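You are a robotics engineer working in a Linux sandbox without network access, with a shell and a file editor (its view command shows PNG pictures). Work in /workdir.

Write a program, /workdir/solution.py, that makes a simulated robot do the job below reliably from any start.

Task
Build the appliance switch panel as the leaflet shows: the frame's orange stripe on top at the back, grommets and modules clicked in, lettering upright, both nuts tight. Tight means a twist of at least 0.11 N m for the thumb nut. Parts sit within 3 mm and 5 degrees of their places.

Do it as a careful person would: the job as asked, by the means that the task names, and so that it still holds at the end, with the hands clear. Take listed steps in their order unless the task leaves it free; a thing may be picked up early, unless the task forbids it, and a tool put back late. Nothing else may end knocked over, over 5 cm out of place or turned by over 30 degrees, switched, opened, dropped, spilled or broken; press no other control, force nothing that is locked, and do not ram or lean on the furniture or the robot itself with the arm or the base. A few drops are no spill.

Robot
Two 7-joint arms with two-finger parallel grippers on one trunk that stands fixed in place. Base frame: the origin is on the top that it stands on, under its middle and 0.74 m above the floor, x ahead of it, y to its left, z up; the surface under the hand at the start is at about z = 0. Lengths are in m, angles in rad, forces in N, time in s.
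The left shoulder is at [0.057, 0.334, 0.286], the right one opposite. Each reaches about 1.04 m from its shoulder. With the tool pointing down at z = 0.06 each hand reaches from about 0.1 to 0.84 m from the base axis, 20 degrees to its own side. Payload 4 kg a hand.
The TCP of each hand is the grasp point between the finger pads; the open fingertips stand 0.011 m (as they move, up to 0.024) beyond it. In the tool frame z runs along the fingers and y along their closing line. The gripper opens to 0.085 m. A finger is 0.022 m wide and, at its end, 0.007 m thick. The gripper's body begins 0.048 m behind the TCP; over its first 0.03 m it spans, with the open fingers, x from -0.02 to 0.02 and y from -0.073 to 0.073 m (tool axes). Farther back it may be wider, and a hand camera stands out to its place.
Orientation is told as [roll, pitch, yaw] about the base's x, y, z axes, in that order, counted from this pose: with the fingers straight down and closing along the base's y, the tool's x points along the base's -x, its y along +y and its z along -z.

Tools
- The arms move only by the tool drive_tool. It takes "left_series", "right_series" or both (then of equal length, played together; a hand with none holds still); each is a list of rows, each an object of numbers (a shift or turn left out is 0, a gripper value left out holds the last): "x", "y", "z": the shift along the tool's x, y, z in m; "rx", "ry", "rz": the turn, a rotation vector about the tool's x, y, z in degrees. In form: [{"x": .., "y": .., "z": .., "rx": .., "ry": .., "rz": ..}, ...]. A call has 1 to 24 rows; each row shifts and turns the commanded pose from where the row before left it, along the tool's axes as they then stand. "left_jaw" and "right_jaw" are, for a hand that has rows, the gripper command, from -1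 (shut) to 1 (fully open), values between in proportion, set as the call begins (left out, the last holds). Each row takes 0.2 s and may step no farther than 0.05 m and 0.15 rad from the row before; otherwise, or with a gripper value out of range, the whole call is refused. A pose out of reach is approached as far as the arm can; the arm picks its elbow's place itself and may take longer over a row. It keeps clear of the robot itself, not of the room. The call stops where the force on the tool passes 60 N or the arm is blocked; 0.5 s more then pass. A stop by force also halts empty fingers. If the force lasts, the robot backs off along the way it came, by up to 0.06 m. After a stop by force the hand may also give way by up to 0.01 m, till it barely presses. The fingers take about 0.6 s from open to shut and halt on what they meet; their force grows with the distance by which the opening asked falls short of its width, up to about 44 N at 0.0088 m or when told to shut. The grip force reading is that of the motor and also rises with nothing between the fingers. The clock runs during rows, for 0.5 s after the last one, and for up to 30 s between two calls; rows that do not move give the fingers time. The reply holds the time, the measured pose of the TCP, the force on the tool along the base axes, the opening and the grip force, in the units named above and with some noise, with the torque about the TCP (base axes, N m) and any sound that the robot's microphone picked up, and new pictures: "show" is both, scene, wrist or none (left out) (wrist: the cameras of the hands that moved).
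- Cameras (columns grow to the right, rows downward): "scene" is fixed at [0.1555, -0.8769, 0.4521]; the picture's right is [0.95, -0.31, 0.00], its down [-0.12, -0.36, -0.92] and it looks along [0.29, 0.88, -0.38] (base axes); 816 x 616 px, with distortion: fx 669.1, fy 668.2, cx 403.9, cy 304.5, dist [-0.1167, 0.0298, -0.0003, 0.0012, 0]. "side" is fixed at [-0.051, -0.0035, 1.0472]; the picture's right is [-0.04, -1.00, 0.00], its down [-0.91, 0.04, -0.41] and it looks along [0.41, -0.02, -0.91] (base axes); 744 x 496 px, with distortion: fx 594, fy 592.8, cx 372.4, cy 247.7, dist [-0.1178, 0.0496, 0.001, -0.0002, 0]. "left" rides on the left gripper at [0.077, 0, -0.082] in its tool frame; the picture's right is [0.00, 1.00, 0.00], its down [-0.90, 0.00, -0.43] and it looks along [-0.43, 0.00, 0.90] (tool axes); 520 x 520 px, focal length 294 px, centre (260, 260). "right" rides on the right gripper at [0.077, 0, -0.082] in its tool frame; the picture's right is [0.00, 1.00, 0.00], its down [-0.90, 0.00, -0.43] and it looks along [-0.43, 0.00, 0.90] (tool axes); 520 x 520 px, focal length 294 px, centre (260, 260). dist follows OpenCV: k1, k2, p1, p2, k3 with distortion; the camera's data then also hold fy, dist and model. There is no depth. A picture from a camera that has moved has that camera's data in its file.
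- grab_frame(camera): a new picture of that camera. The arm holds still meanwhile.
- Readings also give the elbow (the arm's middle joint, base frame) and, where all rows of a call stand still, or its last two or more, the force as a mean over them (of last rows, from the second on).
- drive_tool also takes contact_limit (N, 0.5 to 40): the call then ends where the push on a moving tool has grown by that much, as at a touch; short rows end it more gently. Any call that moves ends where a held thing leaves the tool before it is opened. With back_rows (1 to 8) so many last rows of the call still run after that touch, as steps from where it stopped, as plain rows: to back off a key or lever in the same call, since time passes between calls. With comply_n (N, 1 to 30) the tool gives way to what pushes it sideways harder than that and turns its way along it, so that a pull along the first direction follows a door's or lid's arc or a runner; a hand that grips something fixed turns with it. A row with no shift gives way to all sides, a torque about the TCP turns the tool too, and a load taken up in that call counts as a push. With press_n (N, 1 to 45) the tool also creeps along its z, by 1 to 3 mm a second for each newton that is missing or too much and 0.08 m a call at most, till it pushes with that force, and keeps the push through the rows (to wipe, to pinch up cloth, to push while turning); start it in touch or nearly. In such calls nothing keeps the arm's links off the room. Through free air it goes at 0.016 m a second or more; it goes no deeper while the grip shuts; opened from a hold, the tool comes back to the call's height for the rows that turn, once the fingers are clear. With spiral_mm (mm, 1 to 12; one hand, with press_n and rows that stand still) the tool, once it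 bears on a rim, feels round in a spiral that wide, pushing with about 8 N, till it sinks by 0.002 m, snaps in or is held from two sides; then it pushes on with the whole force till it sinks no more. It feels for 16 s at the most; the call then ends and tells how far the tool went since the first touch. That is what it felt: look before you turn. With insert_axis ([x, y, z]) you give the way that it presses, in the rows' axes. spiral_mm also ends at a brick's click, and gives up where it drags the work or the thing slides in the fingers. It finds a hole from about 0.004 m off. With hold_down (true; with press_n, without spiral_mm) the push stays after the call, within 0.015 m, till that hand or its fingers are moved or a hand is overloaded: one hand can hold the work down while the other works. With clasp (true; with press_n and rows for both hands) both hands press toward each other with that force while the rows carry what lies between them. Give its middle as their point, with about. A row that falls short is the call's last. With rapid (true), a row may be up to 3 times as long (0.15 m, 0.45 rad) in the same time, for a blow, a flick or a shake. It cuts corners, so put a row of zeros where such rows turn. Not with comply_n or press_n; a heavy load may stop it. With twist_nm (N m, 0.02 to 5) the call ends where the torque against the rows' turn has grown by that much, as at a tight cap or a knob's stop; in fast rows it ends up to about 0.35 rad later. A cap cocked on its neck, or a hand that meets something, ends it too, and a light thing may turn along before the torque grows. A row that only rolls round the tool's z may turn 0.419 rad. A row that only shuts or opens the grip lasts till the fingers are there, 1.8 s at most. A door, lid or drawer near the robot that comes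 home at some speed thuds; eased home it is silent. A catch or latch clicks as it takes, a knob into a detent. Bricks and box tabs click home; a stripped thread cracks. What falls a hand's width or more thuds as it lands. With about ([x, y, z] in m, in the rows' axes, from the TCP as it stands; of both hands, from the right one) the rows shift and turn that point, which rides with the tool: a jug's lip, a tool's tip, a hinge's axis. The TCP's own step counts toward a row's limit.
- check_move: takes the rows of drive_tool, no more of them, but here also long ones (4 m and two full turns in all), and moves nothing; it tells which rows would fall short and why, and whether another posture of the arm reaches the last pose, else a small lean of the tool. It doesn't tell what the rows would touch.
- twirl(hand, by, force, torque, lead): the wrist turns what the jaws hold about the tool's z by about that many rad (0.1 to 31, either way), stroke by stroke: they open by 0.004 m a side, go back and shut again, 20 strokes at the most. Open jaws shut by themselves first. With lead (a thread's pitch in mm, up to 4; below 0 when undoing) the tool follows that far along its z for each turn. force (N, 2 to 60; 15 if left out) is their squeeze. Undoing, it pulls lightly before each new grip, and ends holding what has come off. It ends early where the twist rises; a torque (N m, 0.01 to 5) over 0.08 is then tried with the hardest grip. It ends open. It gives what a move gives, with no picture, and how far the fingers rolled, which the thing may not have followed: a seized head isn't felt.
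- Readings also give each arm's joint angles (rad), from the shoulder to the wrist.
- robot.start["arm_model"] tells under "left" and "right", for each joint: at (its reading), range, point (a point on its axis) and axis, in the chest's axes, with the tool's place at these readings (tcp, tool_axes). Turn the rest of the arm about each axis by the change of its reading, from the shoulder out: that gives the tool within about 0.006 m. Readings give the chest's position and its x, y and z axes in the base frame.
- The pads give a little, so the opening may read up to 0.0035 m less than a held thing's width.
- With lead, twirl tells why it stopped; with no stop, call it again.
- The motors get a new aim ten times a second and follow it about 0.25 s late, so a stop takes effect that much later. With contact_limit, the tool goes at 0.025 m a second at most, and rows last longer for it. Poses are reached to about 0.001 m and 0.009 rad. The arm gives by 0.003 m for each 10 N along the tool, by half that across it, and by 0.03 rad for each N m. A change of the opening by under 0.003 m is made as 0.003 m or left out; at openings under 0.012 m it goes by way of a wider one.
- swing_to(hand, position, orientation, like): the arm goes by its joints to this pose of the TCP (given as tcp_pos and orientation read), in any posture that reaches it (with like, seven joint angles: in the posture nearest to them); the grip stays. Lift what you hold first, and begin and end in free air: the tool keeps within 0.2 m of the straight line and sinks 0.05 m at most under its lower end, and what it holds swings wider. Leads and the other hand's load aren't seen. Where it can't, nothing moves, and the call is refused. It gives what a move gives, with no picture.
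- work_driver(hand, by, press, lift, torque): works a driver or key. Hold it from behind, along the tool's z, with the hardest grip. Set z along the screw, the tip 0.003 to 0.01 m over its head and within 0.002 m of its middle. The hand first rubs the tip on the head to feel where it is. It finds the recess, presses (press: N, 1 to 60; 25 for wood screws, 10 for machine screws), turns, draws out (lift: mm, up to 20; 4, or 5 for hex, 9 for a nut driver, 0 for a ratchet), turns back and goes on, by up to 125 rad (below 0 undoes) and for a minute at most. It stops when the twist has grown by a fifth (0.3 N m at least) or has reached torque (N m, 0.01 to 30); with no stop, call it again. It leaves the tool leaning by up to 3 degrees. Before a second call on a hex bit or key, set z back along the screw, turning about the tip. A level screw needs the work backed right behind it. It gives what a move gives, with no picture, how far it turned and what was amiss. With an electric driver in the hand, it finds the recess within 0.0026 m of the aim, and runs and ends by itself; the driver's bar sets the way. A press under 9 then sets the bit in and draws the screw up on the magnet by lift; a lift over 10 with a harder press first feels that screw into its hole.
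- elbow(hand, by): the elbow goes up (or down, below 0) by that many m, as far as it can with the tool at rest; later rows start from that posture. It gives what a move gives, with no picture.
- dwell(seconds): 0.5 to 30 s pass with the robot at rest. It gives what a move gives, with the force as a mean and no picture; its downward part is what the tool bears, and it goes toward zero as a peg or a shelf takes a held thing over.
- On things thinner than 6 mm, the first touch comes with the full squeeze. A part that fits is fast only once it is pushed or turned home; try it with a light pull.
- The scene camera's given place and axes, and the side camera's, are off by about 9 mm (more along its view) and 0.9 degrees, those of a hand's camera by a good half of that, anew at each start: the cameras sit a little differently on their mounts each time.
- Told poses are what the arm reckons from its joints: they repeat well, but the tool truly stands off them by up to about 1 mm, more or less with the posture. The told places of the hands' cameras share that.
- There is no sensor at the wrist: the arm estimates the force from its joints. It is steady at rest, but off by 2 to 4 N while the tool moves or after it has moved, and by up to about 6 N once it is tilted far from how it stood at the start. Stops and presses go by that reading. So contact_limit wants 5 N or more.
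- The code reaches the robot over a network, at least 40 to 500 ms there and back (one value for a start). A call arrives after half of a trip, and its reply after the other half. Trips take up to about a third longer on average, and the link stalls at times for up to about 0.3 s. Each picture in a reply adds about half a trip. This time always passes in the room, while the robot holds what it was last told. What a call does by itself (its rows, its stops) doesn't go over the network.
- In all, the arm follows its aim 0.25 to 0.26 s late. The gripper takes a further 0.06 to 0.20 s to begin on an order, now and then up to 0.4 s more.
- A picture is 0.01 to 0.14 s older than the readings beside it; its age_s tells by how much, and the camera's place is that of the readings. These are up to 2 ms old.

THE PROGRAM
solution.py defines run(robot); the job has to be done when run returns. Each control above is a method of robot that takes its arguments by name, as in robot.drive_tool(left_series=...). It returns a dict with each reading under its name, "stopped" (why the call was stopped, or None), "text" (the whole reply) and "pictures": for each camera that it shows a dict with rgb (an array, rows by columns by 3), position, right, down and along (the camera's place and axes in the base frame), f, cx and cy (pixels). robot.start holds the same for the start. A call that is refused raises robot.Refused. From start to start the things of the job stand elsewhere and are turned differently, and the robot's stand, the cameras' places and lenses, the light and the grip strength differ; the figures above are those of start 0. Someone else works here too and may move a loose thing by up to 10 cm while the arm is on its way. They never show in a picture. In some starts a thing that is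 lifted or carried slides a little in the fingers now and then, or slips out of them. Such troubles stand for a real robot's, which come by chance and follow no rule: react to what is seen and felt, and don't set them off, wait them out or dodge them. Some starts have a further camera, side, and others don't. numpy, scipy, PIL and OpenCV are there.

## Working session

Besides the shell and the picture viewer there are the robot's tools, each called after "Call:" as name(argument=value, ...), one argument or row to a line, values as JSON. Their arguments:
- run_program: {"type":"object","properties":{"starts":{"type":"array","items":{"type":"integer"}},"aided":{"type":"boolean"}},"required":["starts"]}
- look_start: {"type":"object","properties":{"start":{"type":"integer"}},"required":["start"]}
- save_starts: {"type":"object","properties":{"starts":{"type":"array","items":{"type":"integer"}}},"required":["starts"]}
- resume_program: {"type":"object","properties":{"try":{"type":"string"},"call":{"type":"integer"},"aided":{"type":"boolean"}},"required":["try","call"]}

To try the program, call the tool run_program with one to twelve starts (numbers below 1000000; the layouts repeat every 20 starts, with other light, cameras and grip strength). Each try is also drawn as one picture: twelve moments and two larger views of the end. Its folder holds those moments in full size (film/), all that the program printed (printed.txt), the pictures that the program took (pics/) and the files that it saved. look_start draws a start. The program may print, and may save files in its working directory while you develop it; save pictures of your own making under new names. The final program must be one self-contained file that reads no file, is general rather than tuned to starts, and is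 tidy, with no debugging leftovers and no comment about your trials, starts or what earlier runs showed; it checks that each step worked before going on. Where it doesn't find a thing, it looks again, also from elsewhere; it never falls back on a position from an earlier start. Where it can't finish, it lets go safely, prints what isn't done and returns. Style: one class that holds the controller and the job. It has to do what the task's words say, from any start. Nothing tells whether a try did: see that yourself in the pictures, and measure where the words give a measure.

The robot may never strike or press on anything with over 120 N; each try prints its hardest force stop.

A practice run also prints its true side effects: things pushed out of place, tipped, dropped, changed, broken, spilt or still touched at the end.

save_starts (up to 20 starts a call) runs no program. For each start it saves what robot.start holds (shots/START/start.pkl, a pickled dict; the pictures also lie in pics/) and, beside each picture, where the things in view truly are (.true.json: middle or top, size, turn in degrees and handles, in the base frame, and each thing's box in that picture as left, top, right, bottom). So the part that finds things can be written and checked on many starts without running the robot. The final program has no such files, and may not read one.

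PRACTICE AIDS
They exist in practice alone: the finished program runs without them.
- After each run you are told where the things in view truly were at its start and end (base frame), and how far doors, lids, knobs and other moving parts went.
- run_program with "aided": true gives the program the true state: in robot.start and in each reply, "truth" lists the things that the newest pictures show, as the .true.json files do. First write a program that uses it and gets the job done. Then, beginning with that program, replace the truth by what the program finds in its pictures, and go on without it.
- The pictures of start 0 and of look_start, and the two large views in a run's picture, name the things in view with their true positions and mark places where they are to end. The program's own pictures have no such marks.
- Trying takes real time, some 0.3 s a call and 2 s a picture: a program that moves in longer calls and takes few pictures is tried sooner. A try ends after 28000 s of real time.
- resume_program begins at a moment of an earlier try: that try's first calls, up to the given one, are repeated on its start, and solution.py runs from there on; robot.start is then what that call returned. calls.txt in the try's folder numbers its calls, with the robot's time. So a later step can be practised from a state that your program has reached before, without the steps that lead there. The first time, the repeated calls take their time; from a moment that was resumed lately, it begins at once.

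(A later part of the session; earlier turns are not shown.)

```bash
cd /workdir; ls; ls runs | tail -30; wc -l src/*.py; cat tools/mk.sh
```

```text
__pycache__
pics
runs
shots
solution.py
src
start0
tools
view
027_start38
027_start39
027_start40
027_start41
027_start44
027_start46
028_start100
028_start101
028_start102
028_start103
028_start104
028_start105
028_start106
028_start107
028_start108
028_start109
028_start110
028_start111
029_start112
029_start113
029_start114
029_start115
029_start116
029_start117
029_start118
029_start119
029_start122
029_start125
029_start129
029_start131
   272 src/1_geometry.py
   149 src/2_vision.py
   311 src/3_detect.py
   256 src/4_hand.py
   243 src/5_motion.py
   108 src/6_look.py
   263 src/7_map.py
   274 src/8_pick.py
   222 src/9_fit.py
  2098 total
#!/bin/bash
# usage: mk.sh [extra files]  -> builds /workdir/solution.py
cat /workdir/src/[0-9]*.py "$@" > /workdir/solution.py; python3 -m py_compile /workdir/solution.py
```

```bash
cd /workdir; cat src/8_pick.py
```

```text
    # ------------------------------------------------------------ planning

    def crowding(self, hand, tool, width, room, spare=4):
        """How cramped the way down to a pose is for the open hand: 0 with room to spare, inf where it is blocked."""
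        if lowest(hand_boxes(tool, width + PLAY)) < 0.3:
            return np.inf
        if not (self.has_room(hand, tool, spare) and self.has_room(hand, lifted(tool, 75), spare)):
            return np.inf
        least = min(clearance(hand_boxes(lifted(tool, height), width + PLAY), room, 8) for height in (0, 25, 50, 75))
        return (8 - least) * 0.4 if least > 1 else 20 - 4 * least if least > -3 else np.inf

    @staticmethod
    def hover(part, tool, share=1):
        """The pose over a grip from which the part is looked at, or one a share of the way up to it."""
        return pose(share * (110 * part.where[:3, 2] if part.kind in OUTLINES else 75 * Z)) @ tool

    def approach(self, hand, kind, at, grip):
        """The easier way round for a held part to wait over its seat, as its strain, the turn and the hand's pose."""
        ways = []
        for spin in spins(kind):
            seated = self.panel[hand] @ pose(at) @ spin @ grip
            waiting = lifted(seated, (108 if kind == 'cover' else 97) - at[2])
            ways.append((self.strain(hand, seated) + self.strain(hand, waiting), spin, waiting))
        return min(ways, key=lambda way: way[0] + 0.1 * apart(way[2], self.tool(hand))[1])

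    def on_stud(self, part, at):
        """Whether a part is a nut that already stands on the stud of a seat."""
        return (part.kind == 'nut' and at and part.where[2, 2] > 0.93
                and np.hypot(*(part.where - self.panel['left'] @ pose(at))[:2, 3]) < 3)

    def plans(self, part, at, rough):
        """The ways to take up a part: to fit it at once, to stand it better first, or just to get it free.

        Their costs leave out the crowding and the place to set it down; the latter will cost no less than ahead.
        """
        kind, up, angles = part.kind, part.where[2, :3], [0]
        if kind in ROUND:
            angles = np.radians(range(0, 180, 30)) if abs(up[2]) > 0.93 else [bearing(up)]
        for angle in angles:
            where = part.where @ pose(axes=turn(angle * Z))
            grips = [('fit', *grip) for grip in seat_grips(kind) if up[2] > (0.6 if kind in OUTLINES else 0.93) and at]
            if kind not in OUTLINES and not self.on_stud(part, at):
                grips += [('stand', *grip) for grip in waist_grips(kind, where)]
                grips += [('free', *grip) for grip in rough_grips(kind, where) if rough and angle == angles[0]]
            for aim, grip, width, cost in grips:
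                tool = where @ grip
                ahead = 9 * (aim == 'stand' and not can_rest(kind, FLAT, grip, width))
                for hand in HANDS:
                    total = cost + self.strain(hand, tool) + self.strain(hand, self.hover(part, tool))
                    total += 0.7 * (hand in self.parked)
                    total += self.approach(hand, kind, at, grip)[0] if aim == 'fit' else 7
                    if total < np.inf:
                        yield Record(part=part, hand=hand, aim=aim, grip=grip, width=width, tool=tool,
                                     cost=total, ahead=ahead)

    def best_plan(self, parts, at, rough=False):
        """The cheapest plan for any of some parts, or one of endless cost."""
        best = Record(cost=np.inf)
        plans = [plan for part in parts for plan in self.plans(part, at, rough)]
        for plan in sorted(plans, key=lambda plan: plan.cost + plan.ahead):
            if plan.cost + plan.ahead + 1 > best.cost:
                break
            plan.cost += self.crowding(plan.hand, plan.tool, plan.width, self.obstacles(plan.part))
            if plan.cost + plan.ahead + 1 < best.cost:
                plan.cost += self.landing(plan.hand, plan.part, plan.grip, plan.width)[0] if plan.aim == 'stand' else 0
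                best = min(best, plan, key=lambda plan: plan.cost)
        return best

    def choose(self, kind, at):
        """The next thing to take up for a step: a part of its kind, or one that is in the way of it."""
        known = self.parts
        wanted = [part for part in known if part.kind == kind]
        wanted = [part for part in wanted if part.perched] or wanted
        best = self.best_plan(wanted, at)
        for other in known if best.cost > 25 else []:
            if other.kind not in OUTLINES and any(0 < apart(other.where, part.where)[0] < 120 for part in wanted):
                self.parts = [part for part in known if part is not other]
                freed = self.best_plan([part for part in wanted if part is not other], at)
                self.parts = known
                clearing = self.best_plan([other], None) if freed.cost + 10 < best.cost else None
                if clearing and clearing.cost < 25:
                    return clearing
        if best.cost > 35:
            best = self.best_plan(wanted, at, rough=True)
        if best.cost == np.inf:
            raise RuntimeError(f'no hand can take the {kind}')
        return best

    def spots(self, hand, part):
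        """Clear places on the bench from which a hand can take a part straight down, each with its cost."""
        size = 31 if part.kind in OUTLINES else 13
        clear = cv2.erode(np.uint8(self.free), np.ones((size, size), np.uint8), borderValue=0)
        room, panel, found = self.obstacles(part), self.panel[hand][:3, 3], []
        posts = [0 * Z] + [arm.shoulder for arm in self.arms.values()]
        for spot in BENCH_GRID[::7, ::7][clear[::7, ::7] > 0]:
            if np.linalg.norm(spot - panel) < 400 and all(np.linalg.norm(spot - at) > 150 for at in self.rests):
                tool = pose(spot + 50 * Z, hand_axes(bearing(spot - self.arms[hand].shoulder) + QUARTER))
                cost = self.strain(hand, tool) + np.linalg.norm(spot - (panel + part.where[:3, 3]) / 2) / 300
                cost += sum(max(250 - np.hypot(*(spot - post)[:2]), 0) for post in posts) / 25
                cost += sum(np.linalg.norm(spot - at) < 60 for at in self.landings)
                spare = clearance(boxes(pose(spot), [(-2.8 * size, 2.8 * size) * 2 + (0, 150)]), room)
                if cost < 9 and spare > 5:
                    found.append((cost + (30 - spare) / 40, spot))
        return sorted(found, key=lambda entry: entry[0])[:50]

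    def landing(self, hand, part, grip, width):
        """The cost and the pose of the best way to set a part down, with the grip that is to follow in mind."""
        kind, room, spots, choices = part.kind, self.obstacles(part), self.spots(hand, part), []
        for down in {(side * x, side * y, z) for x, y, z in RESTS.get(family(kind), [FLAT]) for side in (1, -1)}:
            if down[2] > 0.5 or not can_rest(kind, down, grip, width):
                continue
            turned = [laid(SHAPES[kind], down, angle, np.zeros(3)) for angle in np.radians(range(0, 360, 20))]
            sequels = list(seat_grips(kind)) if down == FLAT else [
                sequel for sequel in waist_grips(kind, turned[0]) if can_rest(kind, FLAT, *sequel[:2])]
            for spot_cost, spot in spots:
                for where in (pose(spot) @ where for where in turned):
                    tool = where @ grip
                    cost = spot_cost + 9 * (down != FLAT) + 2 * (1 + tool[2, 2]) + self.strain(hand, tool)
                    if cost < np.inf:
                        cost += self.strain(hand, lifted(tool, 60)) + 0.2 * apart(tool, part.where @ grip)[1]
                        choices.append((cost, where, sequels))
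        best = np.inf, None
        for cost, where, sequels in sorted(choices, key=lambda choice: choice[0])[:500]:
            if cost + 1 > best[0]:
                break
            cost += self.prospect(where, sequels, room)
            if cost < best[0] and self.crowding(hand, where @ grip, width + 10, room) == 0:
                best = cost, where
        return best

    def prospect(self, where, grips, room):
        """The cost of the best of some grips on a part that lay in a pose."""
        ways = [(cost + self.strain(hand, where @ grip), hand, where @ grip, width)
                for grip, width, cost in grips for hand in HANDS]
        ways = sorted((way for way in ways if way[0] < 20), key=lambda way: way[0])[:2]
        return min((cost + self.strain(hand, lifted(tool, 75)) + self.crowding(hand, tool, width, room, spare=16)
                    for cost, hand, tool, width in ways), default=np.inf)

    # ------------------------------------------------------------ taking up and setting down

    def pick(self, plan, at):
        """Looks at a part from close by and takes it up, and gives what the grip is then good for."""
        hand, part, kind = plan.hand, plan.part, plan.part.kind
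        hover = self.hover(part, plan.tool)

        def setback(reason):
            self.refused.append((hand, hover))
            return Setback(reason)

        if not self.travel(hand, hover, plan.width + PLAY):
            raise setback(f'the {hand} hand found no way to the {kind}')
        view = self.photo(hand)
        if not self.review(view, part, closely=True):
            self.lose(part, plan.tool)
            self.observe(view)
            raise setback(f'the {kind} was not where it had been seen')
        self.observe(view, but=part)
        alike = [other for other in self.plans(part, at, plan.aim == 'free') if within(other.tool, plan.tool, 25, 0.3)
                 and (other.hand, other.aim) == (hand, plan.aim) and abs(other.width - plan.width) < 4]
        for other in alike:
            other.cost += other.ahead + 9 * apart(other.tool, plan.tool)[1]
            other.cost += self.crowding(hand, other.tool, other.width, self.obstacles(part), spare=0)
        plan = min(alike, key=lambda other: other.cost, default=None)
        if part.kind != kind or not plan or plan.cost == np.inf:
            raise Setback(f'the {kind} looked different from close by')
        near = self.hover(part, plan.tool, 0.6)
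        if not self.reaches(hand, [near, plan.tool]):
            raise setback(f'the {hand} hand cannot reach down to the {kind}')
        if self.follow(hand, [near]) or self.follow(hand, [plan.tool], contact_limit=10):
            raise setback(f'the fingers met something on the way to the {kind}')
        self.settle(hand, plan.tool)
        self.set_gap(hand, 0)
        squarely = -4.5 < self.gap(hand) - plan.width < 2 and plan.aim != 'free'
        anyhow = self.gap(hand) > 9 and kind not in OUTLINES and (part.perched or plan.aim == 'free')
        if not (squarely or anyhow):
            self.set_gap(hand, max(self.gap(hand), plan.width) + PLAY)
            self.lose(part, plan.tool)
            raise Setback(f'the fingers did not close on the {kind} as they should')
        self.forget(part)
        if kind in OUTLINES and not part.perched:
            self.rests.append(part.where[:3, 3])
        self.held, part.hand, part.grip = part, hand, plan.grip
        part.width = plan.width if squarely else self.gap(hand)
        if part.perched and not self.on_stud(part, at) and not self.draw_out():
            self.lose(part, plan.tool)
            raise setback(f'the {kind} was caught on something')
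        return plan.aim if squarely else 'free'

    def draw_out(self):
        """Lifts the held part slowly from among other things, and lets it be where it catches. Tells if it came."""
        hand, start = self.held.hand, self.tool(self.held.hand)
        height = max(100 - lowest(self.body(start, self.held.width)), 10)
        if self.follow(hand, [lifted(start, height)], contact_limit=30):
            self.follow(hand, [start], contact_limit=8)
            self.release(0)
        return self.held is not None

    def inspect(self):
        """Looks how the held part sits between the pads, and gives the view."""
        part = self.held
        view = self.photo(part.hand)
        model, where = SHAPES[part.kind], view.tool @ inverse(part.grip)
        firm = pad_freedom(view.tool, where, part.width)
        # The outline of a grommet is too round to tell a tilt by.
        loose = firm * np.array([[1.5], [0.3 if part.kind == 'grommet' else 4], [1], [3], [1.2], [3]])

        def support(where):
            return edge_support(view, model, where)

        best = align([view], model, where, firm, (3, 2, 1.5, 1, 1))
        tried = [align([view], model, where, loose, (5, 3, 2))]
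        if support(best) < 0.62:
            tried += [align([view], model, nudged(where, (0, tilt, 0, across, 0, along) @ loose), loose, (5, 3, 2))
                      for tilt in (0, -3, 3, -6, 6) for across in (0, -1.5, 1.5) for along in (0, -3, 3, 6)]
        slid = align([view], model, max(tried, key=support), loose, (2, 1.5, 1, 1))
        if support(slid) > support(best) + 0.09:
            best = slid
        found = appraise(view, part.kind, best)
        if found.edges > 0.4:
            part.where = best
            self.identify(view, part, found)
            part.grip = inverse(part.where) @ view.tool
        return view

    def set_down(self):
        """Sets the held part down on a clear place, as well as its grip allows."""
        part, hand = self.held, self.held.hand
        for _ in range(5):
            where = self.landing(hand, part, part.grip, part.width)[1]
            if where is None:
                break
            if not self.travel(hand, lifted(where @ part.grip, 60)):
                continue
            view = self.inspect()
            self.observe(view)
            where = min((where, where @ HALF_TURN), key=lambda where: apart(where @ part.grip, view.tool)[1])
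            goal = where @ part.grip
            if lowest(hand_boxes(goal, part.width)) < 0:
                continue
            if clearance(self.body(goal, part.width + PLAY), self.obstacles()) < 3 or not self.reaches(hand, [goal]):
                self.refused.append((hand, view.tool))
                continue
            self.touch_down(goal)
            self.landings.append(where[:3, 3])
            part.where, part.perched, part.depth, part.doubts = where, False, np.inf, 0
            self.parts.append(part)
            return
        self.let_go()

    def let_go(self):
        """Lowers the held part to the bench as it hangs, and leaves it to settle and be found again."""
        part, hand = self.held, self.held.hand
        heading = split_axes(self.tool(hand)[:3, :3])[1]
        spots = [spot for _, spot in self.spots(hand, part)[:20:4]]
        goals = [pose(spot, hand_axes(heading + spin)) for spot, spin in product(spots, (0, 2, -2))]
        goals = [lifted(goal, 1.5 - lowest(self.body(goal, part.width))) for goal in goals]
        for goal in goals:
            if self.crowding(hand, goal, part.width, self.obstacles()) < 2 and self.travel(hand, lifted(goal, 60)):
                self.touch_down(goal)
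                self.lose(part, goal)
                return
        raise RuntimeError(f'no place was found to set the {part.kind} down')

    def touch_down(self, goal):
        hand = self.held.hand
        if not self.follow(hand, [lifted(goal, 12)], contact_limit=15):
            self.follow(hand, [lifted(goal, -1.5)], contact_limit=8)
        self.release(60)

    def release(self, height):
        part, self.held = self.held, None
        self.set_gap(part.hand, part.width + 7)
        self.rise(part.hand, height)
```

```bash
cd /workdir; cat src/5_motion.py
```

```text
class Setback(Exception):
    """A step went wrong and may be tried again."""


class PanelBuilder:
    """Holds the controller of both arms, what is known of the bench, and the job."""

    def __init__(self, robot):
        self.robot, self.reading, self.heard = robot, robot.start, ''
        self.arms = {hand: arm_of(robot.start, hand) for hand in HANDS}
        self.told_mount = {hand: inverse(self.tool(hand)) @ self.told_camera(robot.start['pictures'][hand])
                           for hand in HANDS}
        self.mount, self.panel, self.bench_tint = dict(self.told_mount), {}, {}
        self.fixtures = np.vstack([MAST] + [boxes(pose(arm.shoulder), [(-48, 48, -48, 48, -arm.shoulder[2], 50)])
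                                            for arm in self.arms.values()])
        self.wall, self.leaflet = boxes(pose(), []), boxes(pose(), [])
        self.free = np.zeros(BENCH_GRID.shape[:2], bool)
        self.parts, self.fitted, self.held, self.lost = [], [], None, None
        self.rests, self.refused, self.landings, self.parked = [], [], [], set()
        self.shifts = {hand: cycle((0, 0.5, -0.3, 0.25)) for hand in HANDS}

    # ------------------------------------------------------------ readings

    def tool(self, hand):
        axes = Rotation.from_euler('xyz', self.reading[hand + '_orientation']).as_matrix() @ np.diag([-1, 1, -1])
        return pose(1000 * np.array(self.reading[hand + '_tcp_pos']), axes)

    def gap(self, hand):
        return 1000 * self.reading[hand + '_gripper_width']

    def stance(self, hand):
        return stance(self.arms[hand], np.array(self.reading[hand + '_joint angles']))

    def roll(self, hand):
        return self.arms[hand].senses[6] * self.reading[hand + '_joint angles'][6]

    @staticmethod
    def told_camera(picture):
        axes = np.stack([picture['right'], picture['down'], picture['along']], 1)
        return pose(1000 * np.array(picture['position']), Rotation.from_matrix(axes).as_matrix())

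    def note(self, reply):
        """Keeps the readings and sounds of a reply, and gives why its call was stopped."""
        self.reading = reply
        self.heard += str(reply.get('heard') or '')
        return reply['stopped']

    # ------------------------------------------------------------ room and reach

    def obstacles(self, but=None):
        """All that stands on the bench."""
        known = [self.room_of(part) for part in self.parts + self.fitted if part is not but]
        return np.vstack([self.fixtures, self.leaflet] + known)

    @staticmethod
    def room_of(part):
        return boxes(part.where, SHAPES[part.kind].span)

    def load(self, tool):
        """The room that the held part takes with the hand in a pose."""
        return boxes(tool @ inverse(self.held.grip), SHAPES[self.held.kind].pieces) if self.held else boxes(tool, [])

    def body(self, tool, gap):
        return np.vstack([hand_boxes(tool, gap), self.load(tool)])

    def other_arm(self, hand):
        """The room that the arm takes which is not this hand's."""
        other = HANDS[hand == 'left']
        return np.vstack([link_boxes(*self.stance(other).joints), hand_boxes(self.tool(other), self.gap(other))])

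    def leeway(self, joints, body, other):
        """The room that an arm has to spare toward the mast, the wall, the leaflet and the other arm."""
        middles = np.linspace(joints[:2], joints[1:], 14).reshape(-1, 3)
        gaps = distances(middles, np.vstack([MAST, self.wall, self.leaflet])).min(1).reshape(-1, 2) - LINK_RADII
        return min(gaps.min() - 12, clearance(np.vstack([link_boxes(*joints), body]), other) - 12)

    def has_room(self, hand, where, spare=4):
        """Whether an arm has room for a pose of its hand, once the other one is parked."""
        upper_arm = boxes(pose(self.arms[HANDS[hand == 'left']].shoulder), [(-70, 70, -70, 70, 0, UPPER_ARM)])
        return self.leeway(posture(self.arms[hand], where).joints, hand_boxes(where, WIDEST), upper_arm) > spare

    def strain(self, hand, where):
        """How awkward a pose is for an arm: 0 at ease, inf out of reach."""
        arm = posture(self.arms[hand], where)
        if not (NEAREST <= arm.reach <= FARTHEST and arm.bend < 1.95 and abs(arm.roll) < 2.97):
            return np.inf
        if any(one == hand and within(where, failed, 30, 0.3) for one, failed in self.refused):
            return 40
        return (max(290 - arm.reach, arm.reach - 640, 0) / 40 + max(0.45 - arm.bend, arm.bend - 1.75, 0) * 6
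                + max(abs(arm.roll) - 2.6, 0) * 4)

    # ------------------------------------------------------------ routes

    def paths(self, hand, goal, gap):
        """Yields free ways for a hand up, round and down to a pose: direct ones first, then with the arm drawn in."""
        arm, start, room = self.arms[hand], self.tool(hand), np.vstack([self.obstacles(), self.wall])
        rolls = self.roll(hand), posture(arm, goal).roll
        change = rolls[1] - rolls[0]
        for laps, widest in product((0, -np.sign(change)), (None, 420, 300, 190)):
            for height in (58, 108, 160, 220, 285):
                ends = [lifted(where, max(height - lowest(self.body(where, gap)), 0)) for where in (start, goal)]
                first, last = (to_polar(arm, where) for where in ends)
                last[3] = first[3] + change + wrapped(last[3] - first[3] - change) + 2 * np.pi * laps
                drawn = [(min(end[0], widest), end[1], height + 50, end[3] - roll + np.clip(roll, -2, 2), 0, 0)
                         for end, roll in zip((first, last), rolls) if widest]
                stops = [first, *drawn, last]
                across = [where for pair in zip(stops, stops[1:]) for where in arc(arm, *pair)]
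                bodies = (self.body(where, gap) for where in ends[:1] + across[:-1])
                if keeps_clear(min(lowest(body) - 25, clearance(body, room) - 12) for body in bodies):
                    yield [ends[0], *across[:-1], across[-1] if apart(ends[1], goal)[0] > 20 else goal, goal]
                    break

    def rehearse(self, hand, path):
        """Follows a path with the arm's model, and gives its legs, or None where the arm would not get through.

        A leg is a run of poses, and may end in a swing that brings a drifting arm back to its plain stance.
        """
        arm, other, room = self.arms[hand], self.other_arm(hand), np.vstack([self.obstacles(), self.wall])
        stances, legs = [self.stance(hand)], [Record(poses=[], swing=None)]

        def is_free(now):
            body = self.body(now.tool, self.gap(hand))
            return min(lowest(body) - 25, clearance(body, room) - 15, self.leeway(now.joints, body, other)) > 0

        steps = steps_along(self.tool(hand), path)
        for where in steps:
            last, plain = stances[-1], plain_stance(arm, where)
            now = tracked(arm, last, where)
            drift = np.abs(plain.angles - now.angles)
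            if drift[:6].max() > 0.6 and drift.max() < 3.3 and plain.spare > 0.05 and where is not steps[-1]:
                between = [stance(arm, angles)
                           for angles in np.linspace(last.angles, plain.angles, int(5 * drift.max()))]
                if all(is_free(one) and apart(one.tool, where)[0] < 130 for one in between):
                    stances.append(plain)
                    legs[-1].swing = plain
                    legs.append(Record(poses=[], swing=None))
                    continue
            if now.spare < -0.3 or np.abs(now.angles - last.angles).max() > 1.1 or apart(now.tool, where)[0] > 9:
                return None
            stances.append(now)
            legs[-1].poses.append(where)
        margins = (self.leeway(now.joints, self.body(now.tool, WIDEST), other) for now in stances)
        arrives = stances[-1].spare > 0.02 and apart(stances[-1].tool, path[-1])[0] < 3
        return legs if arrives and keeps_clear(margins) else None

    def reaches(self, hand, path):
        """Asks the robot whether a hand can follow a path from where it is."""
        start = self.tool(hand)
        steps = steps_along(start, path or [start])
        rows = rows_along(start, steps[::-1][::len(steps) // 24 + 1][::-1])
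        try:
            return 'fall short' not in self.robot.check_move(**{hand + '_series': rows})['text']
        except self.robot.Refused:
            return True

    # ------------------------------------------------------------ moves

    def play(self, hand, rows, gap=None, **options):
        """Plays rows, in as many calls as they need, and gives why they were stopped."""
        if gap is not None:
            options[hand + '_jaw'] = float(np.clip(2 * gap / WIDEST - 1, -1, 1))
        for first in range(0, len(rows), 24):
            stopped = self.note(self.robot.drive_tool(**options, **{hand + '_series': rows[first:first + 24]}))
            self.check_load()
            if stopped:
                break
        return self.reading['stopped']

    def rows_to(self, hand, path):
        return rows_along(self.tool(hand), steps_along(self.tool(hand), path))

    def follow(self, hand, path, gap=None, **options):
        return self.play(hand, self.rows_to(hand, path), gap, **options)

    def rise(self, hand, height):
        self.follow(hand, [lifted(self.tool(hand), height)])

    def settle(self, hand, goal, tolerance=0.4):
        """Corrects the hand's pose until it reads as a goal nearby."""
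        for _ in range(3):
            distance, angle = apart(self.tool(hand), goal)
            if distance < tolerance and angle < 0.02 * tolerance:
                break
            self.play(hand, self.rows_to(hand, [goal]) + [STILL])

    def set_gap(self, hand, gap):
        self.play(hand, [STILL] * 3, gap)

    def swing(self, hand, goal):
        """Takes an arm by its joints to a stance, and gives why that was stopped."""
        orientation = Rotation.from_matrix(goal.tool[:3, :3] @ np.diag([-1, 1, -1])).as_euler('xyz')
        try:
            self.note(self.robot.swing_to(hand=hand, position=(goal.tool[:3, 3] / 1000).tolist(),
                                          orientation=orientation.tolist(), like=goal.angles.tolist()))
        except self.robot.Refused:
            return None
        self.check_load()
        return self.reading['stopped']

    def travel(self, hand, goal, gap=None):
        """Takes a hand through free air to a pose, with the other one out of the way. Tells whether it got there."""
        self.park(HANDS[hand == 'left'])
        self.parked.discard(hand)
        arrived = self.cross(hand, goal, gap)
        if not arrived:
            self.refused.append((hand, goal))
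        return arrived

    def cross(self, hand, goal, gap=None):
        """Takes a hand to a pose by the first route that works, and plans anew where a later leg of it does not."""
        for _ in range(3):
            routes = (self.rehearse(hand, path) for path in self.paths(hand, goal, max(self.gap(hand), gap or 0)))
            legs = next((legs for legs in routes if legs and self.reaches(hand, legs[0].poses)), None)
            if not legs:
                return False
            for leg in legs:
                if leg is not legs[0] and not self.reaches(hand, leg.poses):
                    break
                if leg.poses and self.follow(hand, leg.poses, gap) or leg.swing and self.swing(hand, leg.swing):
                    return False
            distance, angle = apart(self.tool(hand), goal)
            if distance < 12 and angle < 0.06:
                return True
        return False

    def parking_places(self, hand):
        """Poses of a hand on its own side that are well clear of the wall; none while the wall's place is unknown."""
        arm, roll = self.arms[hand], np.clip(self.roll(hand), -2, 2)
        places = [from_polar(arm, (370, angle * arm.side, 220, roll, 0, 0)) for angle in (1.5, 2.0, 2.4)]
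        return [where for where in places
                if len(self.wall) and clearance(hand_boxes(where, WIDEST), self.wall, 100) > 90]

    def park(self, hand):
        if hand not in self.parked and any(self.cross(hand, where) for where in self.parking_places(hand)):
            self.parked.add(hand)

    def check_load(self):
        part = self.held
        if part and (self.gap(part.hand) < part.width - 6 or 'left the tool' in (self.reading['stopped'] or '')):
            self.lose(part, self.tool(part.hand))
            raise Setback(f'the {part.kind} slipped out of the fingers')
```

```bash
cd /workdir; cat src/9_fit.py
```

```text
    # ------------------------------------------------------------ fitting

    def seat_in(self, view, kind, at):
        """A part's seat, corrected by how the things that form it show in a view."""
        panel = self.panel[view.hand]
        bases = [('box', (0, 0, 0), 0.8)]
        if kind in ROCKERS + CARRIERS + ['fuse module']:
            bases = [('frame', (0, 0, RIM_TOP), 1.2)] + [('fuse module', (*at[:2], 44), 0.5)] * (kind in CARRIERS)
        for base, place, slack in bases:
            model, where = SHAPES[base], panel @ pose(place)
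            others = [self.room_of(part) for part in self.fitted if apart(part.where, where)[0] > 5]
            clear = behind(view, np.vstack(others + [self.load(view.tool)]), model, where)
            freedom = np.diag([0.001, 0.001, 0.006, slack, slack, 0.1])
            where = align([clear], model, where, freedom, (3, 2, 1.5, 1, 1))
            if edge_support(clear, model, where) > 0.45:
                panel = where @ inverse(pose(place))
        return panel @ pose(at)

    def take_aim(self, kind, at):
        """Brings the held part over its seat, and gives the seat as the hand's camera sees it."""
        part, hand = self.held, self.held.hand
        view = None
        for _ in range(6):
            strain, spin, waiting = self.approach(hand, kind, at, part.grip)
            if part.kind != kind:
                raise Setback(f'the {kind} in the hand turned out to be a {part.kind}')
            if strain >= 40 or -waiting[2, 2] < (0.9 if kind in OUTLINES else 0.98):
                raise Setback(f'the {kind} cannot be fitted in this grip')
            distance, angle = apart(self.tool(hand), waiting)
            if view and distance < 4 and angle < 0.06:
                return self.seat_in(view, kind, at) @ spin
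            view = None
            if distance < 25 and angle < 0.3:
                self.follow(hand, [waiting])
                view = self.inspect()
            elif self.travel(hand, waiting):
                view = self.inspect()
        raise Setback(f'the {kind} could not be brought over its seat')

    def lower(self, hand, goal, entry):
        """Lowers the held part straight into its seat until it touches, and gives how high it then stands."""
        self.follow(hand, [lifted(goal, self.tool(hand)[2, 3] - goal[2, 3])])
        if not self.follow(hand, [lifted(goal, entry + 3)], contact_limit=10):
            self.settle(hand, lifted(goal, entry + 3), 0.25)
            self.follow(hand, [lifted(goal, -1.5)], contact_limit=8)
        return self.tool(hand)[2, 3] - goal[2, 3]

    def press(self, hand, goal, force, **options):
        """Pushes the held part straight down, and gives how high it then stands."""
        downward = [float(value) for value in -self.tool(hand)[2, :3]]
        if options:
            options['insert_axis'] = downward
        self.play(hand, [STILL] * 6, press_n=force, **options)
        return self.tool(hand)[2, 3] - goal[2, 3]

    def insert(self, kind, at):
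        """Puts the held part into its seat and drives it home, and gives the seat."""
        hand, (entry, force) = self.held.hand, ENTRIES[family(kind)]
        entry -= at[2]
        for attempt in range(4):
            seat = self.take_aim(kind, at)
            goal = seat @ self.held.grip
            self.heard = ''
            rise = self.lower(hand, goal, entry)
            if attempt and entry - (7 if kind in CARRIERS else 2.5) < rise < entry + 2.5:
                rise = self.press(hand, goal, force, spiral_mm=3)
            if rise < entry - 2.5 or kind == 'grommet' and rise < entry + 1:
                if kind == 'nut':
                    return seat
                for _ in range(2):
                    if 'snap' not in self.heard and (rise > 0.7 or force > 20):
                        rise = self.press(hand, goal, force)
                    if 'snap' in self.heard or rise < 1.2 and force < 45:
                        return seat
                if rise < 0.7:
                    return seat
            self.rise(hand, entry + 12 - rise)
        raise Setback(f'the {kind} would not go into its seat')

    def push_home(self, hand, kind, seat):
        """Presses on a part with the shut fingers, in case it slid back in the grip. Gives how high it then stands."""
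        top = moved(seat, SHAPES[kind].span[2, 1] * Z)
        goal = pose(top + finger_length(0) * Z, hand_axes(split_axes(self.tool(hand)[:3, :3])[1]))
        self.follow(hand, [lifted(goal, 10)], 0)
        self.follow(hand, [goal], contact_limit=8)
        rise = self.press(hand, goal, ENTRIES[family(kind)][1])
        self.rise(hand, 15)
        return rise

    def lay_on(self, kind, at):
        """Lowers the cover until the fingers all but touch the carriers, which guide it the rest of the way."""
        hand = self.held.hand
        seat = self.take_aim(kind, at)
        goal = seat @ self.held.grip
        tips = np.vstack([box_corners(box) for box in hand_boxes(goal, self.held.width)[[0, 3]]])
        goal = lifted(goal, CARRIER_TOP + 0.8 - tips[:, 2].min())
        self.follow(hand, [lifted(goal, 8)])
        self.settle(hand, lifted(goal, 8), 0.25)
        self.follow(hand, [goal], contact_limit=8)
        return seat

    def tighten(self, seat):
        """Runs the held nut down its stud, until a fresh grip no longer turns it and it shows on the cover."""
        nut, self.held = self.held, None
        hand, empty_grips, tips = nut.hand, 0, NUT_GRIP
        for angle in [3] + [12] * 9:
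            stopped = self.note(self.robot.twirl(hand=hand, by=angle, force=15, torque=NUT_TORQUE, lead=0.4)) or ''
            firm = 'torque' in stopped and abs(self.reading['fingers rolled']) < 0.5
            empty_grips = empty_grips + 1 if 'nothing' in stopped else 0
            # Fingers that ride up over the nut's cap have to take it lower down.
            tips = min(tips, NUT_GRIP - 1.4 * empty_grips)
            self.set_gap(hand, nut.width + 8)
            axes = hand_axes(split_axes(self.tool(hand)[:3, :3])[1])
            self.settle(hand, pose((*seat[:2, 3], self.panel[hand][2, 3] + tips + finger_length(nut.width)), axes))
            if firm and self.seen_in_seat(hand, 'nut', seat):
                self.held = nut
                return
            if empty_grips > 2:
                break
        self.lose(nut, seat)
        raise Setback('the nut did not run down its stud')

    def seen_in_seat(self, hand, kind, seat):
        """Looks whether a part sits in its seat."""
        view = self.unblocked(self.photo(hand), kind, seat)
        if kind in CARRIERS:
            return appraise(view, kind, seat).match > 0.35
        where = align([view], SHAPES[kind], seat, np.diag([0.02, 0.02, 0.02, 1, 1, 2]), (5, 3, 2, 1.5, 1, 1))
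        distance, angle = apart(where, seat)
        return edge_support(view, SHAPES[kind], where) > 0.4 and distance < 3 and angle < 0.06

    def fit(self, kind, at):
        """Fits the held part, lets go and looks that it stays."""
        part, hand = self.held, self.held.hand
        seat = self.panel[hand] @ pose(at)
        if kind == 'cover':
            seat = self.lay_on(kind, at)
        elif not self.on_stud(part, at):
            seat = self.insert(kind, at)
        if kind == 'nut':
            self.tighten(seat)
        self.release(25)
        home = kind != 'grommet'
        if kind in CARRIERS or kind == 'grommet' and 'snap' not in self.heard:
            home &= -4 < self.push_home(hand, kind, seat) < 1.5
        self.follow(hand, [lifted(self.tool(hand), max(150 - self.tool(hand)[2, 3], 20))], part.width + 7)
        if not (kind == 'nut' or 'snap' in self.heard or home and self.seen_in_seat(hand, kind, seat)):
            self.lose(part, seat)
            raise Setback(f'the {kind} does not sit as it should')
        part.where = seat
        self.fitted.append(part)

    def fell_into_place(self, kind, at):
        """Counts the frame or the cover as fitted where it was found on its seat, and tells whether it was."""
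        part, seat = next(part for part in self.parts if part.kind == kind), self.panel['left'] @ pose(at)
        for spin in spins(kind):
            if within(part.where, seat @ spin, 2.5, 0.04):
                self.forget(part)
                self.fitted.append(part)
                return True
        return False

    # ------------------------------------------------------------ the job

    def step(self, kind, at):
        """Finds a part of a kind and fits it, however often it has to be set down or found again."""
        self.refused, self.landings = [], []
        for _ in range(24):
            try:
                if self.held:
                    self.set_down()
                if self.lost:
                    lost, self.lost = self.lost, None
                    self.recover(lost.kind, lost.spot)
                if not any(part.kind == kind for part in self.parts):
                    self.recover(kind, self.panel['left'][:3, 3])
                if kind in OUTLINES and self.fell_into_place(kind, at):
                    return
                plan = self.choose(kind, at)
                aim = self.pick(plan, at if plan.aim == 'fit' else None)
                if aim == 'fit':
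                    self.fit(kind, at)
                    return
                if aim == 'free':
                    self.let_go()
            except (Setback, self.robot.Refused) as setback:
                print(f'Trying again, since {setback}.')
                self.back_off()
        raise RuntimeError(f'the {kind} could not be fitted')

    def back_off(self):
        for hand in set(HANDS) - self.parked:
            with suppress(Setback):
                if self.tool(hand)[2, 3] < 120:
                    self.rise(hand, 130 - self.tool(hand)[2, 3])

    def build(self):
        """Does the whole job, or as much of it as can be done, and leaves the hands clear."""
        try:
            self.survey()
            for kind, at in STEPS[len(self.fitted):]:
                self.step(kind, at)
            print('The panel is built.')
        except Exception as error:
            print(f'Stopped, since {error}. Not fitted:', ', '.join(kind for kind, _ in STEPS[len(self.fitted):]))
        self.withdraw()

    def withdraw(self):
        """Puts down what is still held and takes both hands away."""
        with suppress(Setback, RuntimeError, self.robot.Refused):
            self.refused = []
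            if self.held:
                self.let_go()
        with suppress(Setback, self.robot.Refused):
            self.back_off()
            for hand in HANDS:
                self.park(hand)


def run(robot):
    PanelBuilder(robot).build()
```

```bash
cd /workdir; cat src/7_map.py
```

```text
    # ------------------------------------------------------------ the map of the bench

    def survey(self):
        """Finds the box, calibrates both cameras on it and finds the parts."""
        panel = self.find_box()
        standing, views = self.fixtures, []
        self.furnish(standing, panel, panel @ SLOPE, 130, 25)
        for hand in HANDS[::-1]:
            some = self.calibrate(hand, panel) or self.calibrate(hand, panel)
            if not some:
                raise RuntimeError(f'the {hand} camera could not be matched with the box')
            views += some
        self.furnish(standing, self.panel['left'], *self.find_leaflet(views))
        for view in views:
            self.observe(view)
        self.search(lambda: not any(map(self.missing, KEY_PAINT)))

    def furnish(self, standing, panel, leaflet, beside, before):
        """Puts the box, the wall and the leaflet on the map, the latter with margins beside and before it."""
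        half = LEAFLET_WIDTH / 2 + beside
        self.fixtures, self.wall = np.vstack([standing, boxes(panel, BOX_ROOM)]), boxes(panel, WALL)
        self.leaflet = boxes(leaflet, [(-half, half, -before, 150, 0, 330)])

    def find_leaflet(self, views):
        """The leaflet's pose, by its colours and then by its edges, and the margins that it wants."""
        model, slope, xs = SHAPES['leaflet'], self.panel['left'] @ SLOPE, np.arange(-360, 361, 2.0)
        points = moved(slope, np.stack(np.meshgrid(xs, 0, np.arange(6, 90, 4.0), indexing='ij'), 3)[:, 0])
        paper = np.zeros(len(xs))
        for view in views:
            pixels, depth = project(view, points)
            printed = np.maximum(likeness(view, WHITE), likeness(view, BRASS)) - likeness(view, BENCH)
            paper += (pick_from(printed * ~view.hidden, pixels) * (depth > 1)).sum(1)
        span = LEAFLET_WIDTH // 2 + 1
        middle = xs[np.convolve(paper, np.ones(span), 'valid').argmax() + span // 2]
        fits = []
        for x, y in product((-20, 0, 20), (-30, -15, 0, 15)):
            start = self.panel['left'] @ pose((middle + x, y, 0)) @ SLOPE
            where = align(views, model, start, np.diag([0.002, 0.002, 0.05, 10, 10, 0.2]), (12, 8, 5, 3, 2, 1))
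            shown = [len(visible_edges(view, model, where).points) + 0.1 for view in views]
            fits.append((np.average([edge_support(view, model, where) for view in views], weights=shown), where))
        support, where = max(fits, key=lambda fit: fit[0])
        return (where, 6, 3) if support > 0.35 else (slope @ pose(middle * X), 25, 25)

    def missing(self, kind):
        """How many parts of a kind are neither fitted, nor held, nor on the map."""
        known = self.parts + self.fitted + [self.held] * bool(self.held)
        return sum(step[0] == kind for step in STEPS) - sum(part.kind == kind for part in known)

    def hands_for(self, target):
        """Both hands, the one first that has a point at the handier distance."""
        return sorted(HANDS, key=lambda hand: abs(np.linalg.norm(target - self.arms[hand].shoulder) - 400))

    def sweep(self, found, targets, distance, headings):
        """Looks at points of the bench until a condition is met, and tells whether it is."""
        for target in targets:
            for hand in self.hands_for(target):
                if found():
                    return True
                view = self.look(hand, target, distance, bearing(self.panel[hand][:3, 0]) + np.array(headings))
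                if view:
                    self.observe(view)
                    break
        return found()

    def lookouts(self):
        return list(moved(self.panel['left'], np.array(LOOKOUTS)))

    def search(self, found):
        """Looks over the bench, then once more from other sides, until a condition is met."""
        return any(self.sweep(found, self.lookouts(), *sweep) for sweep in SWEEPS)

    def recover(self, kind, spot):
        """Looks for a part that is not on the map: where it last was, all over the bench, and on other things."""
        def found():
            return self.missing(kind) <= 0

        centre = self.panel['left'][:3, 3]
        plates = [centre] + [part.where[:3, 3] * (1, 1, 0) for part in self.parts if part.kind in OUTLINES]
        for sweep in SWEEPS:
            mistaken = [part.where[:3, 3] * (1, 1, 0) for part in self.parts
                        if part.kind in look_alikes(kind) and self.missing(part.kind) < 0]
            if (self.sweep(found, mistaken, 200, sweep[1])
                    or np.linalg.norm(spot - centre) > 130 and self.sweep(found, [spot], *sweep)
                    or self.hunt(kind, spot) or self.sweep(found, [spot] + self.lookouts(), *sweep)
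                    or any(self.hunt(kind, at) for at in plates if np.linalg.norm(spot - at) > 100)):
                return
        raise RuntimeError(f'the {kind} was not found')

    def hunt(self, kind, spot):
        """Looks from all round for a part that may lie on other things and at any slant. Tells whether it is found."""
        tours = (self.look_round(hand, spot + 50 * Z, 45) for hand in self.hands_for(spot))
        views = next((views for views in tours if len(views) > 2), [])
        if not views:
            return False
        best = self.locate(views, kind, spot)
        if best.score > 0.46:
            part = self.new_part(best.found[0], perched=True)
            for view, found in zip(best.views, best.found):
                found.where = part.where
                self.identify(view, part, found)
        return self.missing(kind) <= 0

    def locate(self, views, kind, spot):
        """The pose of a stray part that explains several views best."""
        ranked = []
        for where in self.hunches(views, kind, spot):
            ranked.append(self.triangulate(views, kind, where))
            if ranked[-1].score > 0.66:
                break
        ranked.sort(key=lambda one: -one.score)
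        best = ranked[0]
        for start in ranked[:4] if kind not in OUTLINES else []:
            if start.score > max(0.3, best.score - 0.15):
                turned = (tumbled(kind, start.found[0].where, axis * k * np.pi / 4)
                          for axis in (X, Y, Z) for k in range(1, 8))
                best = best_of([best] + [self.triangulate(views, kind, where) for where in turned])
        return best

    def perches(self, view, kind):
        """Points on top of other things at which a view may show a part."""
        room, size = self.obstacles(), SHAPES[kind].radius
        tops = room[:, 0, 2] + half_heights(room)
        alike = [part for part in self.parts + self.fitted if KEY_PAINT[part.kind] == KEY_PAINT[kind]]
        taken = footprint(view, np.vstack([self.leaflet] + [self.room_of(part) for part in alike]))
        for level in np.unique(np.rint(np.r_[0, tops[tops < 95]] / 6) * 6):
            for at in seeds(view, kind, level, taken)[:3]:
                if level == 0 or distances(at[None], room[np.abs(tops - level) <= 3]).min() < size:
                    yield at
        # A nut does not stand out from the cover by its colour.
        for cover in [part for part in alike if part.kind == 'cover' and view.camera[2, 2] < -0.93]:
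            for x, y in product(np.linspace(-62, 62, 7), repeat=2):
                yield moved(cover.where, np.array([x, y, SHAPES['cover'].span[2, 1]]))

    def hunches(self, views, kind, spot):
        """Yields the poses that a stray part may have: in a seat of its kind, or near a spot on top of something."""
        yield from (lifted(seat, height) for seat in self.open_seats(kind) for height in (0, 5))
        if kind in OUTLINES:
            yield from slanted_guesses(views, kind, spot)
            return
        tried = []
        for view in views:
            near = [at for at in self.perches(view, kind) if np.linalg.norm((at - spot)[:2]) < 170]
            for at, rests in product(near, (RESTS[family(kind)], SLANTS)):
                for guess in guesses(view, kind, at, rests)[:5]:
                    for where in guess, align([view], SHAPES[kind], guess, ASKEW, (5, 3, 2, 1.5)):
                        if self.is_free(kind, where) and not any(within(where, other, 4, 0.2) for other in tried):
                            tried.append(where)
                            yield where

    def open_seats(self, kind):
        """The poses that a part has in the seats of its sort that are still open, either way round."""
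        seats = [self.panel['left'] @ pose(at) for one, at in STEPS[len(self.fitted):] if one in look_alikes(kind)]
        return [seat @ spin for seat in seats for spin in (np.eye(4), HALF_TURN)]

    def is_free(self, kind, where):
        """Whether no known thing is where a part would be in a pose."""
        if kind in OUTLINES or any(within(where, seat, 10, 0.2) for seat in self.open_seats(kind)):
            return True
        known = [boxes(part.where, SHAPES[part.kind].pieces) for part in self.parts + self.fitted]
        walls = boxes(self.panel['left'], BOX_WALLS)
        return clearance(core_of(kind, where), np.vstack([walls] + known)) > 0

    def triangulate(self, views, kind, where):
        """A part fitted freely to several views at once, and how well it explains them."""
        views = [self.unblocked(view, kind, where) for view in views]
        where = align(views, SHAPES[kind], where, ASKEW, (6, 4, 3, 2, 1.5, 1, 1))
        found = [appraise(view, kind, where) for view in views]
        shown, edges, match = np.transpose([(one.shown, one.edges, one.match) for one in found])
        score = shown @ (edges + 0.5 * np.minimum(match - 0.7, 0)) / max(shown.sum(), 1.5)
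        return Record(views=views, found=found, score=score * self.is_free(kind, where))

    def forget(self, part):
        self.parts = [other for other in self.parts if other is not part]

    def lose(self, part, where):
        """Notes that a part has to be looked for, beginning at a pose."""
        self.forget(part)
        self.held, self.lost = None, Record(kind=part.kind, spot=where[:3, 3] * (1, 1, 0))

    def observe(self, view, but=None):
        """Brings the map up to date with a view."""
        for part in [part for part in self.parts if part is not but]:
            self.review(view, part)
        for kind in KEY_PAINT:
            if any(self.missing(other) > 0 for other in look_alikes(kind)):
                self.discover(view, kind)
        pixels, depth = project(view, BENCH_GRID)
        self.free |= (pick_from(likeness(view, BENCH) * ~view.hidden, pixels) > 0.6) & (depth > 1) & (depth < 450)

    def unblocked(self, view, kind, where, but=None):
        """A view that is aware of all the things in front of a part."""
        return behind(view, np.vstack([self.obstacles(but), self.load(view.tool)]), SHAPES[kind], where)

    def review(self, view, part, closely=False):
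        """Checks a part of the map against a view, and tells whether it was seen."""
        model = SHAPES[part.kind]
        middle = moved(part.where, model.middle)
        pixel, depth = project(view, middle)
        if not 60 < depth < 430 or np.abs(pixel - view.centre).max() > view.centre[0]:
            return False
        view = self.unblocked(view, part.kind, part.where, part)
        expected = appraise(view, part.kind, part.where)
        if expected.shown < (0.35 if part.kind in OUTLINES or part.perched and closely else 0.6):
            return False
        found = refit(view, part.kind, part.where)
        if part.perched:
            found.sound = found.edges > 0.42 and found.match > 0.35
        elif not found.sound or closely and part.kind not in OUTLINES:
            at = middle * (1, 1, 0) + resting_level(part.kind) * Z
            others = [other for other in candidates(view, part.kind, at) if other.score > found.score + 0.03
                      and np.linalg.norm(other.middle - middle) < 0.8 * model.radius + 8 and other.shown > 0.5]
            found = best_of([found] + others)
            # A faint outline will do for a part that is seen from close by where it was expected.
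            if closely and within(found.where, part.where, 5, 0.2):
                found.sound |= found.match > 0.65 and found.merit > 0.3
        if not found.sound:
            part.doubts += (expected.shown > 0.8) * (2 if found.match < 0.4 and found.edges < 0.5 else 0.5)
            if part.doubts > 1:
                self.forget(part)
            return False
        distance, angle = apart(found.where, part.where)
        if found.depth < part.depth * 1.1 or closely or distance > 5 and found.shown > 0.85:
            part.where, part.depth = found.where, found.depth
            part.sense *= angle < 0.5
        part.doubts = 0
        self.identify(view, part, found)
        return True

    def discover(self, view, kind):
        """Adds the parts of a kind that a view shows and the map lacks."""
        taken = footprint(view, np.vstack([self.obstacles(), self.load(view.tool)]), 1)
        for at in seeds(view, kind, resting_level(kind), taken)[:2 if kind in OUTLINES else 6]:
            if project(view, at)[1] > 430 or np.linalg.norm(at - self.panel[view.hand][:3, 3]) > 620:
                continue
            clear = self.unblocked(view, kind, pose(at))
            found = best_of(candidates(clear, kind, at))
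            if found and found.sound and found.shown > (0.7 if kind in OUTLINES else 0.8):
                clear_cut = kind not in ROUND or found.merit > ROUND_MERIT
                if clear_cut and clearance(core_of(kind, found.where), self.obstacles()) > 0:
                    self.identify(clear, self.new_part(found), found)

    def new_part(self, found, perched=False):
        self.parts.append(Record(kind=found.kind, where=found.where, depth=found.depth, perched=perched, doubts=0,
                                 sense=0, votes=dict.fromkeys(look_alikes(found.kind), 0) | {found.kind: 0.01}))
        return self.parts[-1]

    def identify(self, view, part, found):
        """Adds what a view says about a part's colour and about which way round it is."""
        weight = (150 / found.depth) ** 2
        if len(found.head) > 30:
            for kind in part.votes:
                like = pick_from(likeness(view, KEY_PAINT[kind]), found.head).mean()
                shiny = kind == 'fuse module' and dark_headed(view, found.where)
                part.votes['black rocker' if shiny else kind] += like * weight * min(len(found.head) / 400, 1)
            part.kind = max(part.votes, key=part.votes.get)
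        if part.kind in HANDED:
            same, other = (appraise(view, part.kind, where).score for where in (found.where, found.where @ HALF_TURN))
            part.sense += (same - other) * weight
        elif part.kind == 'grommet' and part is not self.held and abs(found.where[2, 2]) > 0.5:
            part.sense += (shading_lead(view, part.kind, found.where) + 0.03 * found.where[2, 2]) * weight
        if part.sense < 0:
            part.where, part.sense = twin(part.kind, part.where), -part.sense
```

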